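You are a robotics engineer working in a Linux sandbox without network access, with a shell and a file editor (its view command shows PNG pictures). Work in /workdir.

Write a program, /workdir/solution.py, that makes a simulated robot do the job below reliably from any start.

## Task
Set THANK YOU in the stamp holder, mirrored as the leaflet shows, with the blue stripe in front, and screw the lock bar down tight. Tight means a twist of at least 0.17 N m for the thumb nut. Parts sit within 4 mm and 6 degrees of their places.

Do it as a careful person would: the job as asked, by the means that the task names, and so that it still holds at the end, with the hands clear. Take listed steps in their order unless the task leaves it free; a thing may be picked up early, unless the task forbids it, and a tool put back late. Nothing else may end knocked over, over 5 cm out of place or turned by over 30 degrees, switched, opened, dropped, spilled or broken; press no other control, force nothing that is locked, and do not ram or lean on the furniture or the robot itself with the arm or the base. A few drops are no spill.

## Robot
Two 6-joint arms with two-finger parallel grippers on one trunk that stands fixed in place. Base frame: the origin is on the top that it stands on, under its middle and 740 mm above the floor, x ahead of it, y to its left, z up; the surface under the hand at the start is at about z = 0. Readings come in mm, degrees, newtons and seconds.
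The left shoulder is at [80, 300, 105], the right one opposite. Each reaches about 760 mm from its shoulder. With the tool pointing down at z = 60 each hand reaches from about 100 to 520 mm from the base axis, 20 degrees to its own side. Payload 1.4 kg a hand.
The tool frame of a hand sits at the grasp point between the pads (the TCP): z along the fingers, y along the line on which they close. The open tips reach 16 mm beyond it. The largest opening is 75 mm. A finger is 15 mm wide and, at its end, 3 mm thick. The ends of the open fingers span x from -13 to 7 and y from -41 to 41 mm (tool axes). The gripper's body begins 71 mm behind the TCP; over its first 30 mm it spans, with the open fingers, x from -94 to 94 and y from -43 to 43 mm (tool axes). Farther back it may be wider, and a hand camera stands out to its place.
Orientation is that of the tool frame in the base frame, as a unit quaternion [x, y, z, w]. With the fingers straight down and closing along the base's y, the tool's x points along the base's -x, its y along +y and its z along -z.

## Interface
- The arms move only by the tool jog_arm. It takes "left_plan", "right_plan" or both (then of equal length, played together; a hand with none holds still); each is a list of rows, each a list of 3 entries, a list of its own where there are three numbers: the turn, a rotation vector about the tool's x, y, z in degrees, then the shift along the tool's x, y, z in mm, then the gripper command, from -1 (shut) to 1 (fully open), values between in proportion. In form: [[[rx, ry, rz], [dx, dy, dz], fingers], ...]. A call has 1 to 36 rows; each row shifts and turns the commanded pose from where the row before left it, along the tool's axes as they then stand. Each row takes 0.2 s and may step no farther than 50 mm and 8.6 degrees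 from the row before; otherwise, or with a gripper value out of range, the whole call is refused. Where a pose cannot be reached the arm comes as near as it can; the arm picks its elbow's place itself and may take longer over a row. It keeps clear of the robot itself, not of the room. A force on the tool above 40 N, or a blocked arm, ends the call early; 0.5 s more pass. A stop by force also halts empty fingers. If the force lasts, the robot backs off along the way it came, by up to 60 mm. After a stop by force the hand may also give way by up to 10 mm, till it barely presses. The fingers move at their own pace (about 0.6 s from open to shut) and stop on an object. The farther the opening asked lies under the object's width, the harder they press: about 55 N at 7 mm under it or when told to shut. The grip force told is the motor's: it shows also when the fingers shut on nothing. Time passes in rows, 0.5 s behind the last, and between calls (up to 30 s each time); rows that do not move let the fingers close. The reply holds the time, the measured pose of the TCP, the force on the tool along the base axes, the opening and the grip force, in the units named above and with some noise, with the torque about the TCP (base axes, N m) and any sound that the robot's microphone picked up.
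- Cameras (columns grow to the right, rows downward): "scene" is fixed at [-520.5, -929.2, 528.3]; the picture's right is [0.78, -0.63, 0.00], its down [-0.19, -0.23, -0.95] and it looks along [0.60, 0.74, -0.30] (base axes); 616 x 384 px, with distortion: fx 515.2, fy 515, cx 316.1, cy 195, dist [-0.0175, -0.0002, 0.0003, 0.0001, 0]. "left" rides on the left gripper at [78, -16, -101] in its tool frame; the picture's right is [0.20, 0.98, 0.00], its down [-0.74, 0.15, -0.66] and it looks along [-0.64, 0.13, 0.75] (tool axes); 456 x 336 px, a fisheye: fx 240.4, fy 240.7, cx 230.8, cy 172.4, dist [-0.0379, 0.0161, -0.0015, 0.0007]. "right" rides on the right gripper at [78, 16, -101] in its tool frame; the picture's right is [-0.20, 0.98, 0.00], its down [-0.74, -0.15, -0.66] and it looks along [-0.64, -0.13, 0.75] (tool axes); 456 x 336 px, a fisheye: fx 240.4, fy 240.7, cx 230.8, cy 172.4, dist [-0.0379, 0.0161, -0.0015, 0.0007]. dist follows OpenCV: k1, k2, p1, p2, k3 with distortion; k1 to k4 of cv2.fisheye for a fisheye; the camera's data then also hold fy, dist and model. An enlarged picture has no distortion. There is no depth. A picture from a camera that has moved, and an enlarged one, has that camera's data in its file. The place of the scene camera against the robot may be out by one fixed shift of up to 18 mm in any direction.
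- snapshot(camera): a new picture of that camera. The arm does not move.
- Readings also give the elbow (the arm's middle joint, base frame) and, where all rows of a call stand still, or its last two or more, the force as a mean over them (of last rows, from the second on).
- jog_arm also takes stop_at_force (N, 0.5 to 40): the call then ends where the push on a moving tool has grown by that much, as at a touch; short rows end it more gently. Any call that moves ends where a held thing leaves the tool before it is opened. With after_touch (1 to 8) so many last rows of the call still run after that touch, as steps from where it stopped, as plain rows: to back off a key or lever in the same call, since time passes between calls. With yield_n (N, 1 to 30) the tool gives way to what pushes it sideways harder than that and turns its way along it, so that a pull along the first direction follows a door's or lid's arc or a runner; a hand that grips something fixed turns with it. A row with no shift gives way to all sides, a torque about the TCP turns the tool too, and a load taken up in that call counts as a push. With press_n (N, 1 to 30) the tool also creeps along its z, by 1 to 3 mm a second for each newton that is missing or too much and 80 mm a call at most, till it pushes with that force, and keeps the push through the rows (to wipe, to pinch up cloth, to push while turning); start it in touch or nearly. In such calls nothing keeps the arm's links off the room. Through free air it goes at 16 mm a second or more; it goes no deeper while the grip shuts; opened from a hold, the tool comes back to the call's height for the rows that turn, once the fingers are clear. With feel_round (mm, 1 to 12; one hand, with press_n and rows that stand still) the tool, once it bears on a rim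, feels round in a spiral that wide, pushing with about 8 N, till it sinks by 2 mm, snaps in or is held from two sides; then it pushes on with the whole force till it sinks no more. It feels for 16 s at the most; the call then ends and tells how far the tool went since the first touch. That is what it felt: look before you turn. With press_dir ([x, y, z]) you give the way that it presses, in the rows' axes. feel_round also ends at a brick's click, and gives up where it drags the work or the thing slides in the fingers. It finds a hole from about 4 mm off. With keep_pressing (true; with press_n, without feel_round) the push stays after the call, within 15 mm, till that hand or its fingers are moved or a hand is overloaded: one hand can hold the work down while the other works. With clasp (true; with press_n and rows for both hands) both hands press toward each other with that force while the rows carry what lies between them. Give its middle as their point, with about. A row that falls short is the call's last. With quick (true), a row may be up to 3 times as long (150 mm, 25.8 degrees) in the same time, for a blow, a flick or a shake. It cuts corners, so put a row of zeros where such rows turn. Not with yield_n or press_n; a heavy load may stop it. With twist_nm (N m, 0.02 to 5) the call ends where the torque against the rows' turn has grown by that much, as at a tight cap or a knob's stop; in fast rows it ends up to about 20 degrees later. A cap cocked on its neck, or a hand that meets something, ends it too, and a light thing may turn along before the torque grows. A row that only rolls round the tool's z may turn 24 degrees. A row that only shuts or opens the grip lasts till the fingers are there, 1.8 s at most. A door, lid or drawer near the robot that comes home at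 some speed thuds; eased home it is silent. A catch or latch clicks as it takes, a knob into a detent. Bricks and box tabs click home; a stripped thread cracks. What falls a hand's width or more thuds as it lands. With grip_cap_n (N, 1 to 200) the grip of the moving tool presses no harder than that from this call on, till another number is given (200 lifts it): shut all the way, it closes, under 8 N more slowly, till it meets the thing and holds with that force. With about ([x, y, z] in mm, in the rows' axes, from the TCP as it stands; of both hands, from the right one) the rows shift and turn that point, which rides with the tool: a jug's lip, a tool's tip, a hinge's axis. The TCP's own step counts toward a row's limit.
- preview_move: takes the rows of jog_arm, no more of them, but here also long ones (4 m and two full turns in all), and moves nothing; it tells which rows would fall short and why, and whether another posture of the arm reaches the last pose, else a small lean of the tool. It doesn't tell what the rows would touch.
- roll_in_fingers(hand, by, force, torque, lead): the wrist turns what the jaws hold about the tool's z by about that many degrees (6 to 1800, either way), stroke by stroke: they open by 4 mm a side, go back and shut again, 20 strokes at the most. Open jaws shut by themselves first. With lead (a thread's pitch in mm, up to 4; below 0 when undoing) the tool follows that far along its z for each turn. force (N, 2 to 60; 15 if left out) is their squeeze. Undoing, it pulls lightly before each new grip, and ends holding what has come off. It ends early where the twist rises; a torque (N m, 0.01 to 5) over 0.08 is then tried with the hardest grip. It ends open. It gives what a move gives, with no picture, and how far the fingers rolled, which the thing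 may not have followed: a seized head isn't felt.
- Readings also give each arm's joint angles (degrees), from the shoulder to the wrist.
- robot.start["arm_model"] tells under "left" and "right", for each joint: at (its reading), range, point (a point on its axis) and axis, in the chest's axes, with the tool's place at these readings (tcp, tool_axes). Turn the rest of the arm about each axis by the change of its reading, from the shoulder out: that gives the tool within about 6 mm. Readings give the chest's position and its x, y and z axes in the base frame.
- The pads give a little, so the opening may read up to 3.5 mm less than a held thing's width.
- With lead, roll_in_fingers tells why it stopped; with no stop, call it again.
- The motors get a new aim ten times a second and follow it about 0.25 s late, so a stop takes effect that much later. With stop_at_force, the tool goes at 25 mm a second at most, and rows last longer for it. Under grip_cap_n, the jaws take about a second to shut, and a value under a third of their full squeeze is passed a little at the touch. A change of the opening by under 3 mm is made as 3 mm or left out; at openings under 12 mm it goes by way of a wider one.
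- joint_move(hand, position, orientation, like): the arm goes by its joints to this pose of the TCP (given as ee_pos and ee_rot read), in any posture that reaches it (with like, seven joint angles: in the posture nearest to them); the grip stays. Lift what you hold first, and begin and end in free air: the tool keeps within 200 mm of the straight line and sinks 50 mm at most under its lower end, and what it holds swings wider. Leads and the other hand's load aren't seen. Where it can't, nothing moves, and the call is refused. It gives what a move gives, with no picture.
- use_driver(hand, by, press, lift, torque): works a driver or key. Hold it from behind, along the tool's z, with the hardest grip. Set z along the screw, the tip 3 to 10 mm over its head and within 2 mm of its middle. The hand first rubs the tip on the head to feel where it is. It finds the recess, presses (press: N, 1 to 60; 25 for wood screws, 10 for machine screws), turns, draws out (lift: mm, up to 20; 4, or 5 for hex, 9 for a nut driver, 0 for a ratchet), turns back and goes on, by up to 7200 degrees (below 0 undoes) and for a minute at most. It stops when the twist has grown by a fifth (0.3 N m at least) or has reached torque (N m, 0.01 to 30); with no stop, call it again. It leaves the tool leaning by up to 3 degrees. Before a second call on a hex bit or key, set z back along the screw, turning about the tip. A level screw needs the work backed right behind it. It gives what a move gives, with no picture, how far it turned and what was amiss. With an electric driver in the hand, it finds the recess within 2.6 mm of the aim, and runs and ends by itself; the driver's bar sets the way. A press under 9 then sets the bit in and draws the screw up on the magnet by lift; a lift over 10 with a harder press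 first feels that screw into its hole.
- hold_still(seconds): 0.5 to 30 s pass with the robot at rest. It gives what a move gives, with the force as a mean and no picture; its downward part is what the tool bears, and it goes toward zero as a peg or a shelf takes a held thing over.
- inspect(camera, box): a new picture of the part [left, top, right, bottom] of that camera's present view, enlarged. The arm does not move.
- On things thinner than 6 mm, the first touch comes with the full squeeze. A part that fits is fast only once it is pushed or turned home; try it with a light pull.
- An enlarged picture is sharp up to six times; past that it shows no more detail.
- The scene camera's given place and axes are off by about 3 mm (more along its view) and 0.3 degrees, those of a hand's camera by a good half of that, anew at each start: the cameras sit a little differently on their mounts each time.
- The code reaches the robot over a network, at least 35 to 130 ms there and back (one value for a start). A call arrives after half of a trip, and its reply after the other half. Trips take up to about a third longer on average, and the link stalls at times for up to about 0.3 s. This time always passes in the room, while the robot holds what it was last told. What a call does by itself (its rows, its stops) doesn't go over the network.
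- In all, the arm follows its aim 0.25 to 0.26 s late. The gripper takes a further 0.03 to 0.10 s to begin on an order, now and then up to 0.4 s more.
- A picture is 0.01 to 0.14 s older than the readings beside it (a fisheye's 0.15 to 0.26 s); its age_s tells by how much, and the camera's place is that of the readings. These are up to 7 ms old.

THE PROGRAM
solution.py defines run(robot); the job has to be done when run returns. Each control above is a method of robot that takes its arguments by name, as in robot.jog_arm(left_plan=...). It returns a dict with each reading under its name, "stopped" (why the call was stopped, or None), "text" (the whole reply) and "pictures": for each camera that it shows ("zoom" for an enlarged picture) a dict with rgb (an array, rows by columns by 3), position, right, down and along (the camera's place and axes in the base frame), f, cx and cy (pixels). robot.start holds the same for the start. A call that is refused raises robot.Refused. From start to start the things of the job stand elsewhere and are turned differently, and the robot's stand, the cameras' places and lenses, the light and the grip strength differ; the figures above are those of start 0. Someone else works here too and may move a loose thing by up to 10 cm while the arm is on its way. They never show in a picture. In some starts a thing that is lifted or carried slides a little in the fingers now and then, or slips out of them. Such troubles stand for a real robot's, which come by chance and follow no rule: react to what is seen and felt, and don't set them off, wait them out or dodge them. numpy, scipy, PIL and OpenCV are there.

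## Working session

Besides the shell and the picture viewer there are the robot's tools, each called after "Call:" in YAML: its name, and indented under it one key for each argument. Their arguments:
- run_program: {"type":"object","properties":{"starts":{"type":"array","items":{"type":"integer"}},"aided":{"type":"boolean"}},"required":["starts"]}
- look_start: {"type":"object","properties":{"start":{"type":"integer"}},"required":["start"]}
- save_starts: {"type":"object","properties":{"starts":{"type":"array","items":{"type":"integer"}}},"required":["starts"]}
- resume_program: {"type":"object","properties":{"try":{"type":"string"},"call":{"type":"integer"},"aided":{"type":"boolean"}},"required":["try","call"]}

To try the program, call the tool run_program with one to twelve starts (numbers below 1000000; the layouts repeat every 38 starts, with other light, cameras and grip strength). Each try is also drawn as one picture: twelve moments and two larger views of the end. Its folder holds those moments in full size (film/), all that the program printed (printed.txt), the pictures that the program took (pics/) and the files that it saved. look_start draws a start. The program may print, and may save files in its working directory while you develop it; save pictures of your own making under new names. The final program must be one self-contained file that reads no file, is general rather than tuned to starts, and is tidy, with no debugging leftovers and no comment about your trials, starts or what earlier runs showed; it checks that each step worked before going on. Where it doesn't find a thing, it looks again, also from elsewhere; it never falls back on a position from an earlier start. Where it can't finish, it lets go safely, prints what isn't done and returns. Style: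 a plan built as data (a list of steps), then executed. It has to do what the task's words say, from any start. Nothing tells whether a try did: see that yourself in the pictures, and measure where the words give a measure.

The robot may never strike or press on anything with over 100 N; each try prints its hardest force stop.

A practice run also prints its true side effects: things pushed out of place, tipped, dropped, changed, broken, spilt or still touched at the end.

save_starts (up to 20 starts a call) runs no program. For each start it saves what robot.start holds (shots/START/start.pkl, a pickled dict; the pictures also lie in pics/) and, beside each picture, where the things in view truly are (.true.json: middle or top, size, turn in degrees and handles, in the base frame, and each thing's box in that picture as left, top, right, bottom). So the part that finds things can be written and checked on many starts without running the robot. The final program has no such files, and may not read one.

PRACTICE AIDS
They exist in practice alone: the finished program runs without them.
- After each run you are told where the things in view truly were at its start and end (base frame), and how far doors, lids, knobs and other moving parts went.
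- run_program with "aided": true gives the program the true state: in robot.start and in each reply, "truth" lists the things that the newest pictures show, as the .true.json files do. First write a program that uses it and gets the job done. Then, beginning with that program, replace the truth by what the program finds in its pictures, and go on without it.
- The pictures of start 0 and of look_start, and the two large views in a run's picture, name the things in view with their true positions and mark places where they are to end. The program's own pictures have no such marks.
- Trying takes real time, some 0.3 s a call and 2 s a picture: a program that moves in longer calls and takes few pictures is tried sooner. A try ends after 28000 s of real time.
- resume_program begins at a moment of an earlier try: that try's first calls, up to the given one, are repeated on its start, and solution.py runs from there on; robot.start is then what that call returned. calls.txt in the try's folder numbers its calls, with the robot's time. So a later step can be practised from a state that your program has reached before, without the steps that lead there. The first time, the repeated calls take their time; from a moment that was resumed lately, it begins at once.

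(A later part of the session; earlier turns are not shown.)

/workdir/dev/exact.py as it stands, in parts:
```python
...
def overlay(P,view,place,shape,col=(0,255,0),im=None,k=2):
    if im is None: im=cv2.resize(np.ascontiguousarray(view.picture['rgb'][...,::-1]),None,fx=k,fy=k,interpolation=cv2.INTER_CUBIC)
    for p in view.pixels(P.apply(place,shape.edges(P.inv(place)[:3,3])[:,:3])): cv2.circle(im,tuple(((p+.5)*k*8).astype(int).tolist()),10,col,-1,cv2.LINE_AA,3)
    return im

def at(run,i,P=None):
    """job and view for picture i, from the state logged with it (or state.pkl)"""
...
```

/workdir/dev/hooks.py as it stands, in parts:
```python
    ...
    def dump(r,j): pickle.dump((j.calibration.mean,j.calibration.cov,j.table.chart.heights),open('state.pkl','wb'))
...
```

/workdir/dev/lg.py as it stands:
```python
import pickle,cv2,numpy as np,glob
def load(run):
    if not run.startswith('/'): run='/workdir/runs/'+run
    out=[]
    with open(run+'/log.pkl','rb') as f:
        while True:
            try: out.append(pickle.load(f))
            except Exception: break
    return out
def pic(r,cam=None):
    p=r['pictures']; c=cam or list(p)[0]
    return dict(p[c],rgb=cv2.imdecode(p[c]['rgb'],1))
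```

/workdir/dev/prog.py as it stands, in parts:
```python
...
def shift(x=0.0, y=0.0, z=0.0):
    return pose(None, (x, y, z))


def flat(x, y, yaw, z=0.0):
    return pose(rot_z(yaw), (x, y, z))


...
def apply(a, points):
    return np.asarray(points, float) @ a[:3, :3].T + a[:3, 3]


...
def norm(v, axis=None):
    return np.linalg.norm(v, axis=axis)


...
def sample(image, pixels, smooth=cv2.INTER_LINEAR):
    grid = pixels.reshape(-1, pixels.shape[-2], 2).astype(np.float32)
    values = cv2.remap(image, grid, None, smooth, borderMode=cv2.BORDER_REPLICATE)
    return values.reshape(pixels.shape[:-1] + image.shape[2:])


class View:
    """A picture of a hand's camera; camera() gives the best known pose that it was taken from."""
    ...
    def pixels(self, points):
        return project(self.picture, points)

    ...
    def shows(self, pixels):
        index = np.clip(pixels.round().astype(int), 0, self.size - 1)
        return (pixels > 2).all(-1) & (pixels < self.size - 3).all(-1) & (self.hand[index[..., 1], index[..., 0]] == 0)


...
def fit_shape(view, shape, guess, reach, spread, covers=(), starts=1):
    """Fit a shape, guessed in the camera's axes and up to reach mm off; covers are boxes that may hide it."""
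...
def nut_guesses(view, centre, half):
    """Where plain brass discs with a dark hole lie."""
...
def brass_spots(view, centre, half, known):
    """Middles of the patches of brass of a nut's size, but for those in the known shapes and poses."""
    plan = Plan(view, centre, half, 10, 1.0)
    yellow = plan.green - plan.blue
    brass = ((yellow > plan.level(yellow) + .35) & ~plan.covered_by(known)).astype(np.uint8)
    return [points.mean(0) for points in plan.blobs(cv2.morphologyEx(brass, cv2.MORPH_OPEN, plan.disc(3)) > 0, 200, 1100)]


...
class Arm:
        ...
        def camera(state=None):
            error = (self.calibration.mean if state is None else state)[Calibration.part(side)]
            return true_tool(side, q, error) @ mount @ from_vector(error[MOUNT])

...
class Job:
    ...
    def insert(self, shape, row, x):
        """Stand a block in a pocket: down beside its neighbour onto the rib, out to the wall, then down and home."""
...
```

```bash
cd /workdir; f(){ echo "#### $1"; grep -v "^ *[0-9]* *[0-9]*   at \|  holder\|  load\|rubbed\|measure\|slid\|RECOVER" runs/038_start$1/out.txt | sed -n '/put the lock bar on/,$p' | sed "s/array(//g; s/thumb //g; s/  */ /g" | uniq | cut -c1-130 | head -$2; }; f 2 70; f 7 60; f 13 40
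```

```text
#### 2
 131 153 ===== put the lock bar on
 131 153 move bar right turn 180 lean 20 sway 0 (467 -39 -93) -> (335 50 -81) effort 0.4 last
 143 171 took w16.7 [ 0.3 -0.1 0.1 0. 0.1 0.9]
DROPPING bar (50, 0, 0) [478.2 -41.2 86.1]
TRUTH [('lock bar', [487., -45., 9.]), 69, 90)]
put the lock bar on: it slipped out
 150 184 SEARCH bar [466.1 -40.8]
 156 188 move fallen bar right turn 0 lean 20 sway 0 (489 -45 69) -> (310 -125 60) effort 0.5 DETOUR
TRUTH [('lock bar', [487., -45., 9.]), 69, 90)]
put the lock bar on: it is not there any more
 165 197 move fallen bar left turn 0 lean 0 sway 14 (488 -44 69) -> (235 0 -60) effort 1.2 DETOUR
TRUTH [('lock bar', [487., -45., 9.]), 69, 90)]
 180 226 took w11.6 [ 0.1 -0.1 0.1 1.2 0. -1.8]
 192 248 set down (235 0 -60) tilt 0
 192 248 move fallen bar left turn 180 lean -10 sway 0 (235 0 120) -> (160 -50 120) effort 8.4 last
 205 267 took w11.2 [ 0.4 -0.3 0.3 0.2 0.1 0.3]
 219 290 set down (160 -50 120) tilt 48
 219 290 SEARCH bar [160. -50.]
 229 307 move bar right turn 180 lean 10 sway 0 (174 -40 -56) -> (335 50 -81) effort 2.2 last
 240 322 took w16.7 [-0. -0. 0. 0. -0. -0.1]
 255 347 ===== get the lock bar down onto the rib
 255 347 stroke left (0, 0)
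 265 373 bar down True TRUE bar[0 -1 24 y0 t0]
 265 373 ===== put the right nut on
 265 373 move nut left turn 0 lean 10 sway 0 (483 77 -90) -> (345 -19 -81) effort 0.2 last
 279 397 took w23.8 [ 0.3 -0.3 0.1 0. 0.1 1.6]
DROPPING nut (-55, 0, 0) [496.3 76.5 100.3]
TRUTH [('nut', [492., 74., 106.]), 80, 54), ('nut', [282., -99., 7.]), 132, 0)]
put the right nut on: it slipped out
 286 410 SEARCH nut [484.6 75.8]
 288 410 move nut left turn 0 lean 0 sway 0 (449 25 60) -> (345 -19 -106) effort 0.2 last
 292 417 fallen fallen nut 13 (449 23 -0) 0.68 1.00 z0.6
TRUTH [('nut', [492., 74., 106.]), 80, 54), ('nut', [282., -99., 7.]), 132, 0)]
 292 417 NOT THERE nut
 292 417 SEARCH nut [449. 24.7]
TRUTH [('nut', [492., 74., 106.]), 80, 54), ('nut', [282., -99., 7.]), 132, 0)]
 324 461 move nut right turn 0 lean 0 sway 0 (284 -98 -0) -> (345 -19 -56) effort 0.0 last
 328 466 NOT THERE nut
 328 466 SEARCH nut [284.3 -98.3]
 337 473 move nut left turn 0 lean 0 sway 0 (284 -99 30) -> (345 -19 -106) effort 0.2 last
 351 506 took w23.5 [ 0.1 0.1 0. 1.4 0. -0.3]
DROPPING nut (55, 0, 0) [ 291.2 -113.8 94.7]
TRUTH [('nut', [492., 74., 106.]), 80, 54), ('nut', [282., -99., 7.]), 132, 0)]
put the right nut on: it slipped out
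 358 520 SEARCH nut [ 280.7 -101. ]
 361 520 move nut right turn 0 lean 0 sway 0 (327 -107 -0) -> (345 -19 -56) effort 0.0 last
 369 537 fallen fallen nut 13 (333 -107 -0) 0.64 1.00 z0.1
TRUTH [('nut', [492., 74., 106.]), 80, 54), ('nut', [282., -99., 7.]), 132, 0)]
 369 537 NOT THERE nut
 369 537 SEARCH nut [ 327.4 -107.3]
 399 580 move fallen nut right turn 180 lean 42 sway 0 (448 23 -120) -> (260 -25 0) effort 4.9 last
 407 596 fallen fallen nut 13 (447 21 0) 0.67 1.00 z-0.7
TRUTH [('nut', [492., 74., 106.]), 80, 54), ('nut', [282., -99., 7.]), 132, 0)]
 412 606 took w23.5 [-0.1 -0. -0. 0.6 -0. 0.4]
 420 618 fallen fallen nut 13 (330 -104 0) 0.64 1.00 z-0.9
TRUTH [('nut', [248., -25., 74.]), -70, 106), ('nut', [ 330., -106., 7.]), 31, 180)]
put the right nut on: it did not reach the table
 434 651 set down (235 25 180) tilt 0
 435 653 move fallen nut right turn 0 lean -34 sway 0 (237 27 150) -> (260 -25 0) effort 2.1 last
 440 663 NOT THERE fallen nut
 440 663 SEARCH nut [236.8 26.7]
TRUTH [('nut', [237., 27., 7.]), 143, 180), ('nut', [ 330., -106., 7.]), 31, 180)]
 475 718 move nut left turn 0 lean 0 sway 0 (238 26 0) -> (345 -19 -106) effort 0.2 last
 483 735 fallen fallen nut 13 (237 27 0) 0.68 1.00 z1.2
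TRUTH [('nut', [237., 27., 7.]), 143, 180), ('nut', [ 330., -106., 7.]), 31, 180)]
 483 735 NOT THERE nut
 483 735 SEARCH nut [238.2 26.4]
 515 781 move fallen nut left turn 0 lean -34 sway 0 (330 -104 180) -> (360 -150 0) effort 2.1 last
 524 802 NOT THERE fallen nut
 524 802 SEARCH nut [ 330.5 -104.1]
#### 7
 142 178 ===== put the lock bar on
 142 178 move bar left turn 0 lean 20 sway 0 (446 -36 -79) -> (341 -4 -97) effort 0.4 last
put the lock bar on: the fingers did not get round it
 155 205 move bar right turn 180 lean 10 sway 0 (445 -34 -80) -> (341 -4 -97) effort 0.4 last
 171 240 took w16.5 [ 0.2 0.2 -0.1 -0.1 0. 1.2]
DROPPING bar (50, 0, 0) [460.9 -31.5 88.1]
TRUTH [('lock bar', [458., -30., 94.]), 93, 49)]
put the lock bar on: it slipped out
 178 254 SEARCH bar [450.6 -34.7]
 180 254 move bar right turn 180 lean 10 sway 0 (424 -30 -91) -> (340 -4 -97) effort 0.1 last
TRUTH [('lock bar', [458., -30., 94.]), 93, 49)]
 191 268 took w16.5 [ 0.2 0.2 0. -0.5 0. 1.4]
 205 292 ===== get the lock bar down onto the rib
 205 292 stroke left (0, 0)
 215 320 bar down False TRUE bar[1 1 36 y180 t180]
 215 320 stroke right (180, 180)
 230 360 worked 73.0 TRUE bar[1 -0 24 y180 t180]
 230 360 stroke left (0, 0)
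 240 390 bar down True TRUE bar[1 -0 24 y180 t180]
 240 390 ===== put the right nut on
 240 390 move nut right turn 0 lean 0 sway 0 (127 22 -0) -> (332 -74 -72) effort 0.0 last
 257 425 took w23.3 [-0.1 0.1 -0.1 -0.2 -0. -0.1]
DROPPING nut (-55, 0, 0) [129.4 38.8 77.2]
TRUTH [('nut', [238., 48., 7.]), 99, 0), ('nut', [126., 46., 7.]), 87, 0)]
put the right nut on: it slipped out
 264 439 SEARCH nut [127.7 22.8]
 266 439 move nut right turn 0 lean 0 sway 0 (124 45 -0) -> (332 -74 -72) effort 0.0 last
TRUTH [('nut', [238., 48., 7.]), 99, 0), ('nut', [126., 46., 7.]), 87, 0)]
 276 454 took w23.8 [ 0.1 0.1 -0.1 -0.2 0. 0.9]
DROPPING nut (-55, 0, 0) [124.8 59. 91.4]
TRUTH [('nut', [238., 48., 7.]), 99, 0), ('nut', [117., -23., 7.]), -96, 180)]
put the right nut on: it slipped out
 283 468 SEARCH nut [123.3 44.2]
 285 468 move nut right turn 0 lean 0 sway 0 (114 -23 -30) -> (332 -74 -72) effort 0.0 last
 289 472 fallen fallen nut 13 (115 -24 0) 0.54 1.00 z-1.3
TRUTH [('nut', [238., 48., 7.]), 99, 0), ('nut', [117., -23., 7.]), -96, 180)]
 289 472 NOT THERE nut
 289 472 SEARCH nut [114.1 -23.3]
TRUTH [('nut', [238., 48., 7.]), 99, 0), ('nut', [117., -23., 7.]), -96, 180)]
 331 525 move nut right turn 0 lean 0 sway 0 (236 49 -0) -> (332 -74 -72) effort 0.0 last
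 346 555 took w23.3 [-0.1 0.1 0. -0.2 -0. -1.3]
 357 567 part Stud 0.72 1.00 s1.1 [-0.1 0. -0. -1.1 0.1 3.3] True TRUE nut[79 3 66 y124 t0]
 365 588 part Nut 0.72 1.00 s0.4 [-0. 0. -0. -0.6 -0.1 0.7] True TRUE nut[70 -1 42 y125 t0]
 365 588 ===== put the left nut on
 365 588 move fallen nut right turn 180 lean 42 sway 0 (116 -24 -120) -> (160 -100 0) effort 6.5 last
 370 597 fallen fallen nut 13 (115 -27 -1) 0.62 1.00 z-0.4
TRUTH [('nut', [333., -72., 42.]), 28, 0), ('nut', [117., -23., 7.]), -96, 180)]
 376 609 took w23.1 [ 0.1 0.2 0. -0.5 0. -0.4]
 380 613 blocked 30 31
put the left nut on: the robot itself is in the way
 390 629 set down (160 25 -120) tilt 0
 390 629 move fallen nut left turn 0 lean -34 sway 0 (160 25 0) -> (260 75 0) effort 1.9 last
 397 646 NOT THERE fallen nut
 397 646 SEARCH nut [160. 25.3]
TRUTH [('nut', [333., -72., 42.]), 28, 0), ('nut', [164., 28., 7.]), -104, 180)]
 434 697 move nut left turn 0 lean 0 sway 0 (163 25 -0) -> (350 65 -97) effort 0.5 last
 444 717 fallen fallen nut 13 (162 26 0) 0.62 1.00 z0.8
TRUTH [('nut', [333., -72., 42.]), 28, 0), ('nut', [164., 28., 7.]), -104, 180)]
 444 717 NOT THERE nut
 444 717 SEARCH nut [162.6 25. ]
#### 13
 135 159 ===== put the lock bar on
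 135 159 move bar right turn 180 lean 20 sway 0 (457 -38 -84) -> (357 48 -84) effort 0.4 last
 140 162 NOT THERE bar
 140 162 SEARCH bar [457.1 -37.6]
 147 169 move bar right turn 180 lean 10 sway 0 (448 -105 -85) -> (357 48 -84) effort 0.3 last
 157 183 took w16.5 [-0.1 0. -0.1 -0.7 -0. -0.3]
DROPPING bar (50, 0, 0) [ 463.9 -101.2 89.5]
TRUTH [('lock bar', [ 507., -102., 6.]), -102, 180)]
put the lock bar on: it slipped out
 164 196 SEARCH bar [ 450.3 -106. ]
 166 196 move bar right turn 180 lean 20 sway 0 (509 -100 -102) -> (356 48 -84) effort 4.0 last
TRUTH [('lock bar', [ 507., -102., 6.]), -102, 180)]
 178 215 took w16.5 [-0.2 0.1 -0. -0. -0. -0.2]
 194 244 ===== get the lock bar down onto the rib
 194 244 stroke left (0, 0)
 205 272 bar down False TRUE bar[0 0 36 y0 t180]
 205 272 stroke right (180, 180)
 222 311 worked 73.0 TRUE bar[-1 1 24 y-1 t180]
 222 311 stroke left (0, 0)
 233 340 bar down True TRUE bar[-1 1 24 y-1 t180]
 233 340 ===== put the right nut on
 233 340 move nut right turn 0 lean 0 sway 0 (178 -143 -0) -> (364 -22 -59) effort 0.0 last
 242 359 fallen fallen nut 13 (181 -142 -0) 0.46 1.00 z3.3
TRUTH [('lock bar', [355., 48., 24.]), -85, 180)]
 242 359 NOT THERE nut
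 242 359 SEARCH nut [ 178. -142.6]
TRUTH [('lock bar', [355., 48., 24.]), -85, 180)]
 282 410 move nut left turn 0 lean 10 sway 0 (476 230 0) -> (363 -22 -84) effort 0.2 last
 292 428 took w23.8 [-0. -0. -0.1 0.1 -0. 1.4]
DROPPING nut (55, 0, 0) [475.1 218.2 102.7]
TRUTH [('nut', [ 176., -142., 7.]), -125, 0), ('nut', [475., 229., 7.]), -4, 0)]
put the right nut on: it slipped out
 301 443 SEARCH nut [475.5 227.4]
 303 443 move nut left turn 0 lean 10 sway 0 (444 152 -0) -> (363 -22 -84) effort 0.2 last
 314 461 took w23.5 [-0.1 0.1 0.1 -1. -0. -0.4]
DROPPING nut (55, 0, 0) [445. 137.8 79.4]
TRUTH [('nut', [ 176., -142., 7.]), -125, 0), ('nut', [475., 229., 7.]), -4, 0)]
put the right nut on: it slipped out
 323 476 SEARCH nut [441.9 148.4]
 325 476 move nut left turn 0 lean 10 sway 0 (461 171 0) -> (363 -22 -84) effort 0.2 last
```

```bash
cd /workdir; f(){ echo "#### $1"; grep -v "^ *[0-9]* *[0-9]*   at \|  holder\|  load\|rubbed\|measure\|slid\|RECOVER" runs/038_start$1/out.txt | sed -n '/put the lock bar on/,$p' | sed "s/array(//g; s/thumb //g; s/  */ /g" | uniq | cut -c1-130 | head -$2; }; f 4 70; for s in 18 6 26 9; do echo "## $s"; grep -v "^ *[0-9]" runs/038_start$s/out.txt | cut -c1-150; grep "bar down\|worked" runs/038_start$s/out.txt; done
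```

```text
#### 4
 137 156 ===== put the lock bar on
 137 156 move bar left turn 0 lean 10 sway 0 (392 53 -111) -> (285 7 -93) effort 0.1 last
 152 185 took w16.4 [-0.1 -0. 0. 0.1 -0. 0. ]
DROPPING bar (-50, 0, 0) [405.5 47.8 84.7]
TRUTH [('lock bar', [423., 45., 9.]), 65, 90)]
put the lock bar on: it slipped out
 159 198 SEARCH bar [394.3 55.4]
put the lock bar on: its goal is out of reach
 167 205 SEARCH bar [411.5 46.2]
put the lock bar on: its goal is out of reach
 170 206 SEARCH bar [411.5 46.2]
put the lock bar on: its goal is out of reach
 173 207 SEARCH bar [411.4 46.1]
put the lock bar on: its goal is out of reach
 176 209 SEARCH bar [411.4 46.2]
put the lock bar on: its goal is out of reach
 179 210 ===== get the lock bar down onto the rib
 179 210 stroke left (0, 0)
 186 224 bar down True TRUE 
 186 224 ===== put the right nut on
 186 224 SEARCH nut [411.4 46.2]
TRUTH [('lock bar', [423., 45., 9.]), 65, 90)]
 215 267 move nut left turn 0 lean 0 sway 0 (190 83 -0) -> (281 -63 -118) effort 0.0 last
 229 294 took w23.4 [ 0.2 0. -0.1 -0.4 0. -1. ]
DROPPING nut (0, -60, 0) [204.8 83.7 99.3]
 #232 jog_arm: heard: thud
TRUTH [('nut', [264., 79., 19.]), 21, 180), ('nut', [159., -80., 7.]), -24, 0)]
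put the right nut on: it slipped out
 236 308 SEARCH nut [190.7 85.3]
TRUTH [('nut', [264., 79., 19.]), 21, 180), ('nut', [159., -80., 7.]), -24, 0)]
 268 350 move nut left turn 0 lean 0 sway 0 (146 -78 -0) -> (281 -63 -118) effort 0.0 last
 283 381 took w23.7 [ 0. 0. -0. -0.5 0. -1.1]
DROPPING nut (0, -60, 0) [160.2 -74.9 97.9]
 #286 jog_arm: heard: thud
TRUTH [('nut', [264., 79., 19.]), 21, 180), ('nut', [224., -78., 7.]), -156, 180)]
put the right nut on: it slipped out
 291 396 SEARCH nut [150.6 -77.7]
TRUTH [('nut', [264., 79., 19.]), 21, 180), ('nut', [224., -78., 7.]), -156, 180)]
 303 411 move nut left turn 0 lean 0 sway 0 (210 -76 0) -> (281 -63 -118) effort 0.0 last
 316 439 took w23.5 [-0.1 0. 0.1 0.3 -0. -1.3]
 328 452 part Stud 0.35 1.00 s0.0 [ 0.1 -0. -0. -0.6 -0.2 -0.7] False TRUE nut[-72 -37 19 y114 t180] nut[82 -2 78 y179 t179]
 344 509 part Stud 0.38 1.00 s0.0 [ 0. 0. -0. 0.6 0.4 -0.3] False TRUE nut[-72 -37 19 y114 t180] nut[80 -4 74 y179 t179]
 361 566 part Stud 0.39 1.00 s0.0 [ 0. 0. -0. 0.7 0.2 -0.4] False TRUE nut[-72 -37 19 y114 t180] nut[79 -3 74 y175 t178]
 376 620 part Stud 0.41 1.00 s0.0 [0. 0. 0. 0.1 0.2 0.2] False TRUE nut[-72 -37 19 y114 t180] nut[81 -4 76 y172 t178]
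 385 644 part Nut 0.14 1.00 s0.0 [ 0. 0. -0. -0.1 -0. 0.6] False TRUE nut[-72 -37 19 y114 t180] nut[70 0 25 y171 t180]
 393 660 part Nut 0.17 1.00 s0.0 [ 0. 0. -0. 0.4 -0.7 0.4] False TRUE nut[-72 -37 19 y114 t180] nut[70 0 25 y171 t180]
 397 664 part Nut 0.28 1.00 s0.0 [-0. 0. -0. -2.8 -2. -0.4] False TRUE nut[-72 -37 19 y114 t180] nut[70 0 25 y171 t180]
 401 671 part Nut 0.24 1.00 s0.0 [-0. -0. 0. 1.1 1. -0.9] False TRUE nut[-72 -37 19 y114 t180] nut[70 0 25 y171 t180]
 410 689 part Nut 0.12 1.00 s0.0 [ 0. 0. 0. 0.7 -1.4 0.8] False TRUE nut[-72 -37 19 y114 t180] nut[70 0 25 y171 t180]
 414 693 part Nut 0.20 1.00 s0.0 [ 0. -0. -0. -1.5 0.6 -0.5] False TRUE nut[-72 -37 19 y114 t180] nut[70 0 25 y171 t180]
 418 700 part Nut 0.20 1.00 s0.0 [ 0. -0. 0. 0.3 -1.3 -1. ] False TRUE nut[-72 -37 19 y114 t180] nut[70 0 25 y171 t180]
put the right nut on: it does not sit on its stud
 434 721 fallen fallen block 24 (646 134 72) 0.47 1.00 z-0.4
 438 728 find_holder left 0.58 0.96 s1.8 [-0.7 0. -0.7 -0.8 -0.5 -1. ] (285 7 -93)
 443 728 fallen fallen nut 13 (284 -71 -0) 0.49 1.00 z2.9
 449 740 fallen fallen nut 13 (290 -68 0) 0.46 1.00 z2.4
 454 744 find_holder left 0.58 0.97 s1.9 [ 0.1 0.4 -0.1 -2.6 -0.8 1.2] (285 7 -93)
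 456 744 fallen fallen nut 13 (283 -72 -0) 0.46 1.00 z4.3
 460 744 fallen fallen block 33 (671 -42 -106) 0.43 1.00 z2.7
 463 753 find_holder left 0.59 1.00 s2.5 [ 0.1 0.6 -0.3 -1.3 -1.3 0.3] (285 7 -93)
 465 753 fallen fallen nut 13 (249 75 -0) 0.64 1.00 z-0.3
 467 753 fallen fallen nut 25 (280 -70 79) 0.45 1.00 z1.6
 467 753 fallen fallen nut 13 (249 75 -0) 0.64 1.00 z1.7
 478 772 fallen fallen block 24 (189 -506 -89) 0.45 1.00 z2.9
 506 801 find_holder right 0.74 0.76 s1.6 [ 0.1 -0.4 -0.6 0.4 0.2 0.8] (285 7 -93)
 508 801 fallen fallen nut 13 (257 84 0) 0.67 1.00 z-0.6
 529 819 fallen fallen nut 25 (283 -56 -86) 0.46 1.00 z-0.5
 530 825 holder (285 7 -93) N(340 259 165)0.7 V(263 268 -89)0.7 E(261 -242 -84)1.3 O(364 -223 144)1.3 L(197 -243 -99)1.3 heart(125
put the right nut on: it is nowhere to be seen
 544 840 fallen fallen block 24 (649 135 72) 0.47 1.00 z-0.4
## 18
   #311 jog_arm: left hand out of reach, approached as far as the arm can: row 15 (row 15: the arm would meet the robot's body; short by 3.0 mm and 1.
set H: out of reach
   #638 jog_arm: stopped in row 7 (right hand): the held thing left the tool; the commanded pose is now the measured one
put the lock bar on: stopped in row 7 (right hand): the held thing left the tool; the commanded pose is now the measured one
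THANK YOU is set and the lock bar is tight.
END clock 1891 calls 1026 pics 249 cpu 74 mem 260
 681 1048 ===== get the lock bar down onto the rib
 694 1079  bar down True TRUE bar[1 -0 24 y0 t0]
## 6
THANK YOU is set and the lock bar is tight.
END clock 1783 calls 955 pics 257 cpu 63 mem 261
 596  953 ===== get the lock bar down onto the rib
 603  967  bar down True TRUE bar[0 0 24 y0 t0]
## 26
THANK YOU is set and the lock bar is tight.
END clock 1666 calls 881 pics 229 cpu 59 mem 264
 513  810 ===== get the lock bar down onto the rib
 520  824  bar down False TRUE bar[-0 -1 28 y0 t6]
 532  848  worked 73.0 TRUE bar[-0 -1 24 y0 t0]
 540  863  bar down True TRUE bar[-0 -1 24 y0 t0]
## 9
THANK YOU is set and the lock bar is tight.
END clock 1765 calls 904 pics 239 cpu 59 mem 263
 557  944 ===== get the lock bar down onto the rib
 565  960  bar down True TRUE bar[-0 0 24 y0 t0]
```

```bash
cd /workdir/dev; cat > nutset.py <<'E'
"""labelled close-ups of loose nuts from logged runs -> /tmp/nutset.pkl (run,i,xy,label)"""
import sys; sys.path.insert(0,'/workdir/dev')
from exact import *
import exact,functools
exact.load=functools.lru_cache(1)(load)
out=[]
for run in sys.argv[1:]:
    L=exact.load(run); n=0
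    for i in range(100,len(L)):
        if L[i][0]!='inspect' or not L[i][3]: continue
        T=[t for t in L[i][2].get('truth') or [] if 'nut' in t['name'] and t['centre'][2]<15]
        if not T: continue
        j,arm,v,R,P=at(run,i)
        H=[t for t in L[i][2]['truth'] if 'holder' in t['name']]
        for t in T:
            loc=P.apply(P.inv(v.camera()),t['centre']); px=v.pixels(loc)
            if loc[2]<50 or px.min()<45 or px.max()>410 or v.f<loc[2] or v.camera()[2,3]<.53*np.linalg.norm(loc) or not v.shows(px): continue
            out.append((run,i,np.array(t['centre'][:2]),{0:'up',90:'rim',180:'head'}.get(int(round(t['tilt']/90)*90)),v.f/loc[2])); n+=1
    print(run,n)
pickle.dump(out,open('/tmp/nutset.pkl','wb'))
import collections; print(collections.Counter(o[3] for o in out))
E
time python nutset.py 038_start2 038_start4 038_start7 038_start10 038_start13 038_start18 038_start6 038_start26 038_start9; python - <<'E'
import sys; sys.path.insert(0,'/workdir/dev')
from lg import *
L=load('038_start2')
for i in range(284,300): print(i,L[i][0],[(t['centre'],t['tilt']) for t in L[i][2].get('truth') or [] if 'nut' in t['name']], 'truth' in L[i][2])
E
```

```text
038_start2 25
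038_start4 10
038_start7 26
038_start10 20
038_start13 3
038_start18 9
038_start6 9
038_start26 10
038_start9 8
Counter({'up': 74, 'head': 39, 'rim': 7})
284 jog_arm [] True
285 hold_still [] True
286 jog_arm [] True
287 snapshot [] True
288 inspect [] True
289 joint_move [] True
290 preview_move [] True
291 jog_arm [] True
292 inspect [] True
293 snapshot [] True
294 joint_move [] True
295 preview_move [] True
296 jog_arm [] True
297 snapshot [] True
298 joint_move [] True
299 preview_move [] True
real	0m37.103s
user	0m36.110s
sys	0m0.683s
```

```bash
cd /workdir/dev; cat > nutviews.py <<'E'
import sys; sys.path.insert(0,'/workdir/dev')
from exact import *
import exact,functools
exact.load=functools.lru_cache(1)(load)
S=pickle.load(open('/tmp/nutset.pkl','rb')); out=[]
for run,i,xy,lab,sc in S:
    j,arm,v,R,P=at(run,i)
    out.append((run,i,xy,lab,sc,v.picture,v.camera(),v.tool,v.width))
pickle.dump(out,open('/tmp/nutviews.pkl','wb'))
E
python nutviews.py; cat > nuttest.py <<'E'
import sys,pickle,time; sys.path.insert(0,'/workdir/dev')
import numpy as np,cv2,prog as P
from exact import overlay
for run,i,xy,lab,sc,pic,cam,tool,w in pickle.load(open('/tmp/nutviews.pkl','rb')):
    v=P.View(pic,lambda:cam,tool,w); tc=P.inv(cam)
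    g=[p[:2,3] for p in P.nut_guesses(v,xy,45) if P.norm(p[:2,3]-xy)<22]; b=[p for p in P.brass_spots(v,xy,45,[]) if P.norm(p-xy)<22]
    spot=(g+b+[xy])[0]
    up=P.fit_shape(v,P.NUT,tc@P.flat(*spot,0),5,(1,1,15,4,4,2)); hd=P.fit_shape(v,P.NUT_ON_HEAD,tc@P.flat(*spot,0),5,(1,1,15,4,4,2))
    rim=max(P.fit_shape(v,P.NUT_ON_RIM,tc@P.flat(*(b+[xy])[0],yaw)@P.shift(2.5),5,(1,1,15,4,4,2)).score for yaw in range(0,360,30))
    best=['up','head','rim'][np.argmax([up.score,hd.score,rim])]; eye=P.inv(up.pose)[:3,3]
    if lab!='up' or best!=lab or not g or not b or up.score<hd.score+.1: print(run[9:],i,lab,'px%.1f ang%.0f'%(sc,np.degrees(np.arccos(eye[2]/P.norm(eye)))),'g%d b%d'%(len(g),len(b)),'up %.2f head %.2f rim %.2f'%(up.score,hd.score,rim),'' if best==lab else 'WRONG')
E
python nuttest.py
```

```text
2 420 head px2.5 ang25 g1 b1 up 0.58 head 0.64 rim 0.28 
2 440 head px2.3 ang5 g1 b1 up 0.69 head 0.55 rim 0.24 WRONG
2 483 head px2.8 ang24 g0 b1 up 0.66 head 0.68 rim 0.28 
2 524 head px3.0 ang4 g1 b1 up 0.71 head 0.51 rim 0.19 WRONG
2 566 head px2.5 ang24 g0 b1 up 0.65 head 0.67 rim 0.28 
2 602 head px2.3 ang53 g1 b1 up 0.65 head 0.67 rim 0.40 
2 636 head px2.7 ang24 g0 b1 up 0.66 head 0.63 rim 0.27 WRONG
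2 674 head px2.3 ang4 g1 b1 up 0.71 head 0.59 rim 0.23 WRONG
2 697 head px2.5 ang24 g1 b1 up 0.40 head 0.60 rim 0.27 
2 698 head px2.9 ang28 g1 b1 up 0.66 head 0.60 rim 0.31 WRONG
2 710 head px2.4 ang30 g1 b1 up 0.64 head 0.72 rim 0.31 
2 745 head px2.3 ang6 g1 b1 up 0.69 head 0.56 rim 0.26 WRONG
2 786 head px2.5 ang40 g1 b1 up 0.55 head 0.56 rim 0.41 
2 788 head px7.2 ang47 g1 b1 up 0.59 head 0.59 rim 0.28 WRONG
2 869 head px1.9 ang36 g1 b1 up 0.59 head 0.70 rim 0.38 
2 885 head px3.1 ang21 g1 b1 up 0.52 head 0.51 rim 0.25 WRONG
2 885 head px2.7 ang25 g0 b1 up 0.65 head 0.65 rim 0.27 WRONG
2 890 head px2.5 ang25 g1 b1 up 0.65 head 0.68 rim 0.29 
2 890 head px2.5 ang30 g1 b1 up 0.54 head 0.57 rim 0.31 
2 892 head px7.0 ang28 g0 b1 up 0.66 head 0.63 rim 0.29 WRONG
2 928 head px2.7 ang25 g1 b1 up 0.66 head 0.66 rim 0.31 
2 930 head px7.0 ang29 g0 b1 up 0.66 head 0.64 rim 0.29 WRONG
4 226 up px6.8 ang29 g0 b1 up 0.73 head 0.39 rim 0.27 
4 280 up px6.7 ang29 g0 b1 up 0.72 head 0.39 rim 0.28 
4 301 head px2.9 ang28 g1 b1 up 0.59 head 0.58 rim 0.26 WRONG
4 311 head px2.6 ang26 g1 b1 up 0.66 head 0.65 rim 0.27 WRONG
4 313 head px6.7 ang29 g0 b1 up 0.67 head 0.61 rim 0.28 WRONG
7 249 up px2.7 ang25 g0 b1 up 0.69 head 0.42 rim 0.26 
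7 250 up px5.4 ang24 g0 b1 up 0.72 head 0.43 rim 0.23 
7 253 up px7.0 ang28 g0 b1 up 0.75 head 0.47 rim 0.28 
7 270 up px2.7 ang24 g0 b1 up 0.70 head 0.41 rim 0.26 
7 271 up px5.4 ang24 g0 b1 up 0.71 head 0.42 rim 0.22 
7 273 up px7.1 ang29 g0 b1 up 0.75 head 0.45 rim 0.28 
7 285 head px3.0 ang27 g1 b1 up 0.61 head 0.55 rim 0.26 WRONG
7 289 head px2.1 ang24 g0 b1 up 0.65 head 0.54 rim 0.33 WRONG
7 340 up px2.7 ang25 g0 b1 up 0.71 head 0.43 rim 0.26 
7 341 up px5.3 ang25 g0 b1 up 0.70 head 0.39 rim 0.21 
7 343 up px7.0 ang28 g0 b1 up 0.73 head 0.40 rim 0.27 
7 370 head px2.3 ang52 g1 b1 up 0.56 head 0.62 rim 0.37 
7 397 head px3.0 ang5 g1 b1 up 0.71 head 0.60 rim 0.21 WRONG
7 444 head px2.7 ang25 g0 b1 up 0.65 head 0.62 rim 0.30 WRONG
7 484 head px2.3 ang3 g1 b1 up 0.73 head 0.51 rim 0.20 WRONG
7 538 head px2.2 ang24 g1 b1 up 0.64 head 0.66 rim 0.31 
7 540 head px6.9 ang29 g0 b1 up 0.65 head 0.61 rim 0.29 WRONG
7 627 head px2.7 ang24 g0 b1 up 0.65 head 0.62 rim 0.30 WRONG
7 668 head px2.6 ang5 g1 b1 up 0.74 head 0.56 rim 0.22 WRONG
7 703 head px2.2 ang37 g1 b1 up 0.53 head 0.57 rim 0.31 
7 749 head px3.0 ang5 g1 b1 up 0.76 head 0.62 rim 0.22 WRONG
7 783 head px2.4 ang37 g1 b1 up 0.55 head 0.55 rim 0.31 
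7 785 head px6.9 ang47 g1 b1 up 0.57 head 0.56 rim 0.27 WRONG
10 238 up px2.8 ang25 g0 b1 up 0.74 head 0.41 rim 0.25 
10 239 up px5.5 ang25 g0 b1 up 0.73 head 0.41 rim 0.23 
10 242 up px7.3 ang28 g0 b1 up 0.72 head 0.43 rim 0.28 
10 261 up px2.7 ang24 g0 b1 up 0.69 head 0.41 rim 0.25 
10 262 up px5.5 ang24 g0 b1 up 0.71 head 0.42 rim 0.27 
10 264 up px7.2 ang29 g0 b1 up 0.75 head 0.43 rim 0.30 
10 277 rim px3.2 ang22 g0 b1 up 0.30 head 0.22 rim 0.61 
10 282 up px2.8 ang24 g0 b1 up 0.70 head 0.43 rim 0.26 
10 283 up px5.5 ang24 g0 b1 up 0.72 head 0.44 rim 0.24 
10 285 up px7.2 ang30 g0 b1 up 0.76 head 0.46 rim 0.28 
10 317 rim px3.8 ang21 g0 b1 up 0.28 head 0.20 rim 0.56 
10 324 rim px3.6 ang23 g0 b1 up 0.34 head 0.21 rim 0.60 
10 328 rim px3.6 ang23 g0 b1 up 0.33 head 0.22 rim 0.61 
10 332 rim px3.6 ang23 g0 b1 up 0.33 head 0.23 rim 0.61 
10 336 rim px3.6 ang23 g0 b1 up 0.34 head 0.22 rim 0.60 
10 340 rim px3.6 ang22 g0 b1 up 0.32 head 0.22 rim 0.62 
13 456 up px7.3 ang30 g0 b1 up 0.76 head 0.44 rim 0.29 
18 704 up px2.8 ang24 g0 b1 up 0.73 head 0.40 rim 0.24 
18 705 up px5.5 ang24 g0 b1 up 0.71 head 0.35 rim 0.22 
18 707 up px7.3 ang28 g0 b1 up 0.69 head 0.34 rim 0.26 
18 738 up px7.2 ang46 g0 b1 up 0.74 head 0.39 rim 0.24 
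6 610 up px7.2 ang21 g0 b1 up 0.71 head 0.37 rim 0.23 
26 499 up px1.1 ang58 g0 b1 up 0.62 head 0.48 rim 0.43 
26 545 up px2.6 ang24 g0 b1 up 0.71 head 0.42 rim 0.25 
26 546 up px5.3 ang24 g0 b1 up 0.70 head 0.37 rim 0.23 
26 548 up px6.9 ang29 g0 b1 up 0.74 head 0.37 rim 0.26 
9 570 up px2.8 ang25 g0 b1 up 0.69 head 0.40 rim 0.23 
9 571 up px5.5 ang25 g0 b1 up 0.70 head 0.41 rim 0.22 
9 573 up px7.1 ang29 g0 b1 up 0.73 head 0.43 rim 0.26 
```

```bash
cd /workdir/dev; cat > /tmp/t3.py <<'E'
import sys,pickle,time; sys.path.insert(0,'/workdir/dev')
import numpy as np,cv2,prog as P
from exact import overlay
ims=[];raw=[]
for run,i,xy,lab,sc,pic,cam,tool,w in pickle.load(open('/tmp/nutviews.pkl','rb')):
    if (run[9:],i) not in [('2',440),('2',892),('2',788),('7',289),('7',253),('26',499)]: continue
    v=P.View(pic,lambda:cam,tool,w); tc=P.inv(cam)
    b=[p for p in P.brass_spots(v,xy,45,[]) if P.norm(p-xy)<22]
    hd=P.fit_shape(v,P.NUT_ON_HEAD,tc@P.flat(*b[0],0),5,(1,1,15,4,4,2))
    k=int(round(9/sc)); im=cv2.resize(np.ascontiguousarray(pic['rgb'][...,::-1]),None,fx=k,fy=k,interpolation=cv2.INTER_CUBIC); r=im.copy()
    im=overlay(P,v,hd.pose,P.NUT_ON_HEAD,im=im,k=k); c=v.pixels(P.apply(hd.pose,(0,0,7)))*k
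    ims.append(cv2.getRectSubPix(im,(300,300),tuple(c))); raw.append(cv2.getRectSubPix(r,(300,300),tuple(c)))
cv2.imwrite('/tmp/a.png',np.vstack([np.hstack(raw),np.hstack(ims)]))
E
python /tmp/t3.py
```

```text
(no output)
```

View /tmp/a.png

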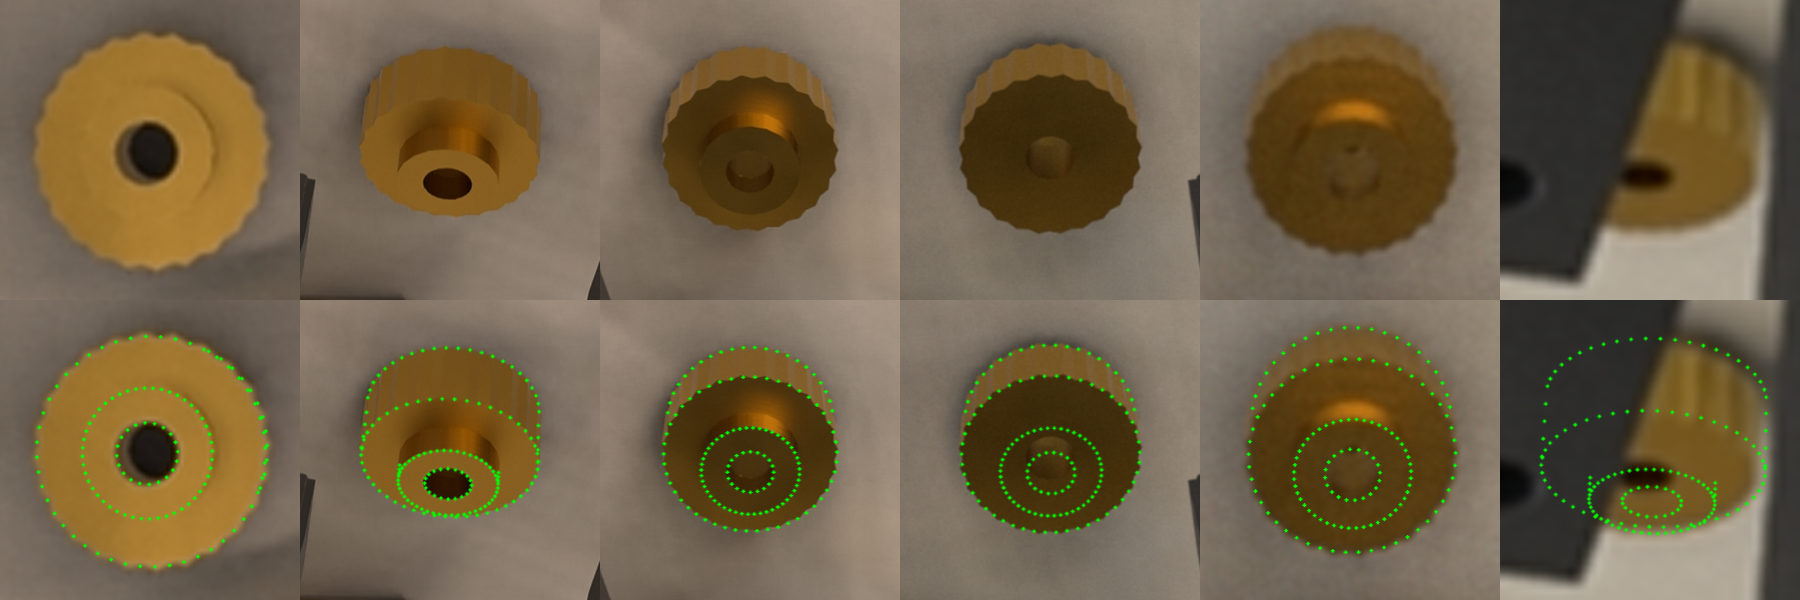

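```bash
cd /workdir/dev; cat > /tmp/t4.py <<'E'
import sys,pickle,time; sys.path.insert(0,'/workdir/dev')
import numpy as np,cv2,prog as P
res={}
for run,i,xy,lab,sc,pic,cam,tool,w in pickle.load(open('/tmp/nutviews.pkl','rb')):
    if lab=='rim': continue
    v=P.View(pic,lambda:cam,tool,w); tc=P.inv(cam)
    b=[p for p in P.brass_spots(v,xy,45,[]) if P.norm(p-xy)<22]
    if not b: print('no brass',run,i); continue
    up=P.fit_shape(v,P.NUT,tc@P.flat(*b[0],0),5,(1,1,15,4,4,2)); eye=P.inv(up.pose)[:3,3]
    r,a=np.meshgrid(np.arange(4.5,10.6,.5),np.radians(np.arange(0,360,5)))
    px=v.pixels(P.apply(up.pose,np.dstack([r*np.cos(a),r*np.sin(a),np.full_like(r,13)])))
    g=np.log(P.sample(v.rgb,px)[...,:2].sum(-1)); g=P.ndimage.uniform_filter1d(g,7,axis=0,mode='wrap')
    f=np.percentile(np.ptp(g,axis=1),80)
    res.setdefault(lab,[]).append((round(f,2),int(np.degrees(np.arccos(eye[2]/P.norm(eye)))),round(sc,1),round(up.score,2),round(v.shows(px).mean(),1)))
for k in res:
    s=sorted(res[k]); print(k,len(s),str(s[-14:] if k=='up' else s[:18]).replace('np.float64','').replace('np.float32',''))
E
python /tmp/t4.py
```

```text
up 74 [((0.08), 28, (7.0), (0.75), (1.0)), ((0.08), 29, (7.2), (0.75), (1.0)), ((0.08), 38, (7.0), (0.8), (1.0)), ((0.08), 45, (1.3), (0.65), (1.0)), ((0.09), 4, (2.3), (0.72), (1.0)), ((0.09), 24, (5.4), (0.72), (1.0)), ((0.09), 29, (6.8), (0.73), (1.0)), ((0.09), 29, (7.2), (0.76), (1.0)), ((0.09), 56, (1.5), (0.6), (0.7)), ((0.1), 29, (7.1), (0.73), (1.0)), ((0.1), 47, (1.0), (0.66), (1.0)), ((0.11), 27, (7.3), (0.72), (1.0)), ((0.11), 28, (6.9), (0.74), (1.0)), ((0.19), 58, (1.1), (0.62), (0.5))]
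head 39 [((0.06), 4, (3.0), (0.71), (1.0)), ((0.08), 6, (2.3), (0.69), (1.0)), ((0.09), 3, (2.3), (0.72), (1.0)), ((0.11), 4, (2.3), (0.69), (1.0)), ((0.11), 5, (2.6), (0.74), (1.0)), ((0.12), 4, (2.3), (0.7), (1.0)), ((0.12), 5, (3.0), (0.76), (1.0)), ((0.16), 5, (3.0), (0.71), (1.0)), ((0.23), 24, (2.5), (0.4), (1.0)), ((0.26), 24, (2.1), (0.65), (1.0)), ((0.37), 26, (3.0), (0.61), (1.0)), ((0.39), 24, (2.7), (0.66), (1.0)), ((0.4), 23, (2.5), (0.65), (1.0)), ((0.41), 24, (2.7), (0.65), (1.0)), ((0.41), 24, (2.8), (0.66), (1.0)), ((0.42), 24, (2.2), (0.64), (1.0)), ((0.42), 24, (2.7), (0.65), (1.0)), ((0.42), 52, (2.3), (0.65), (1.0))]
```

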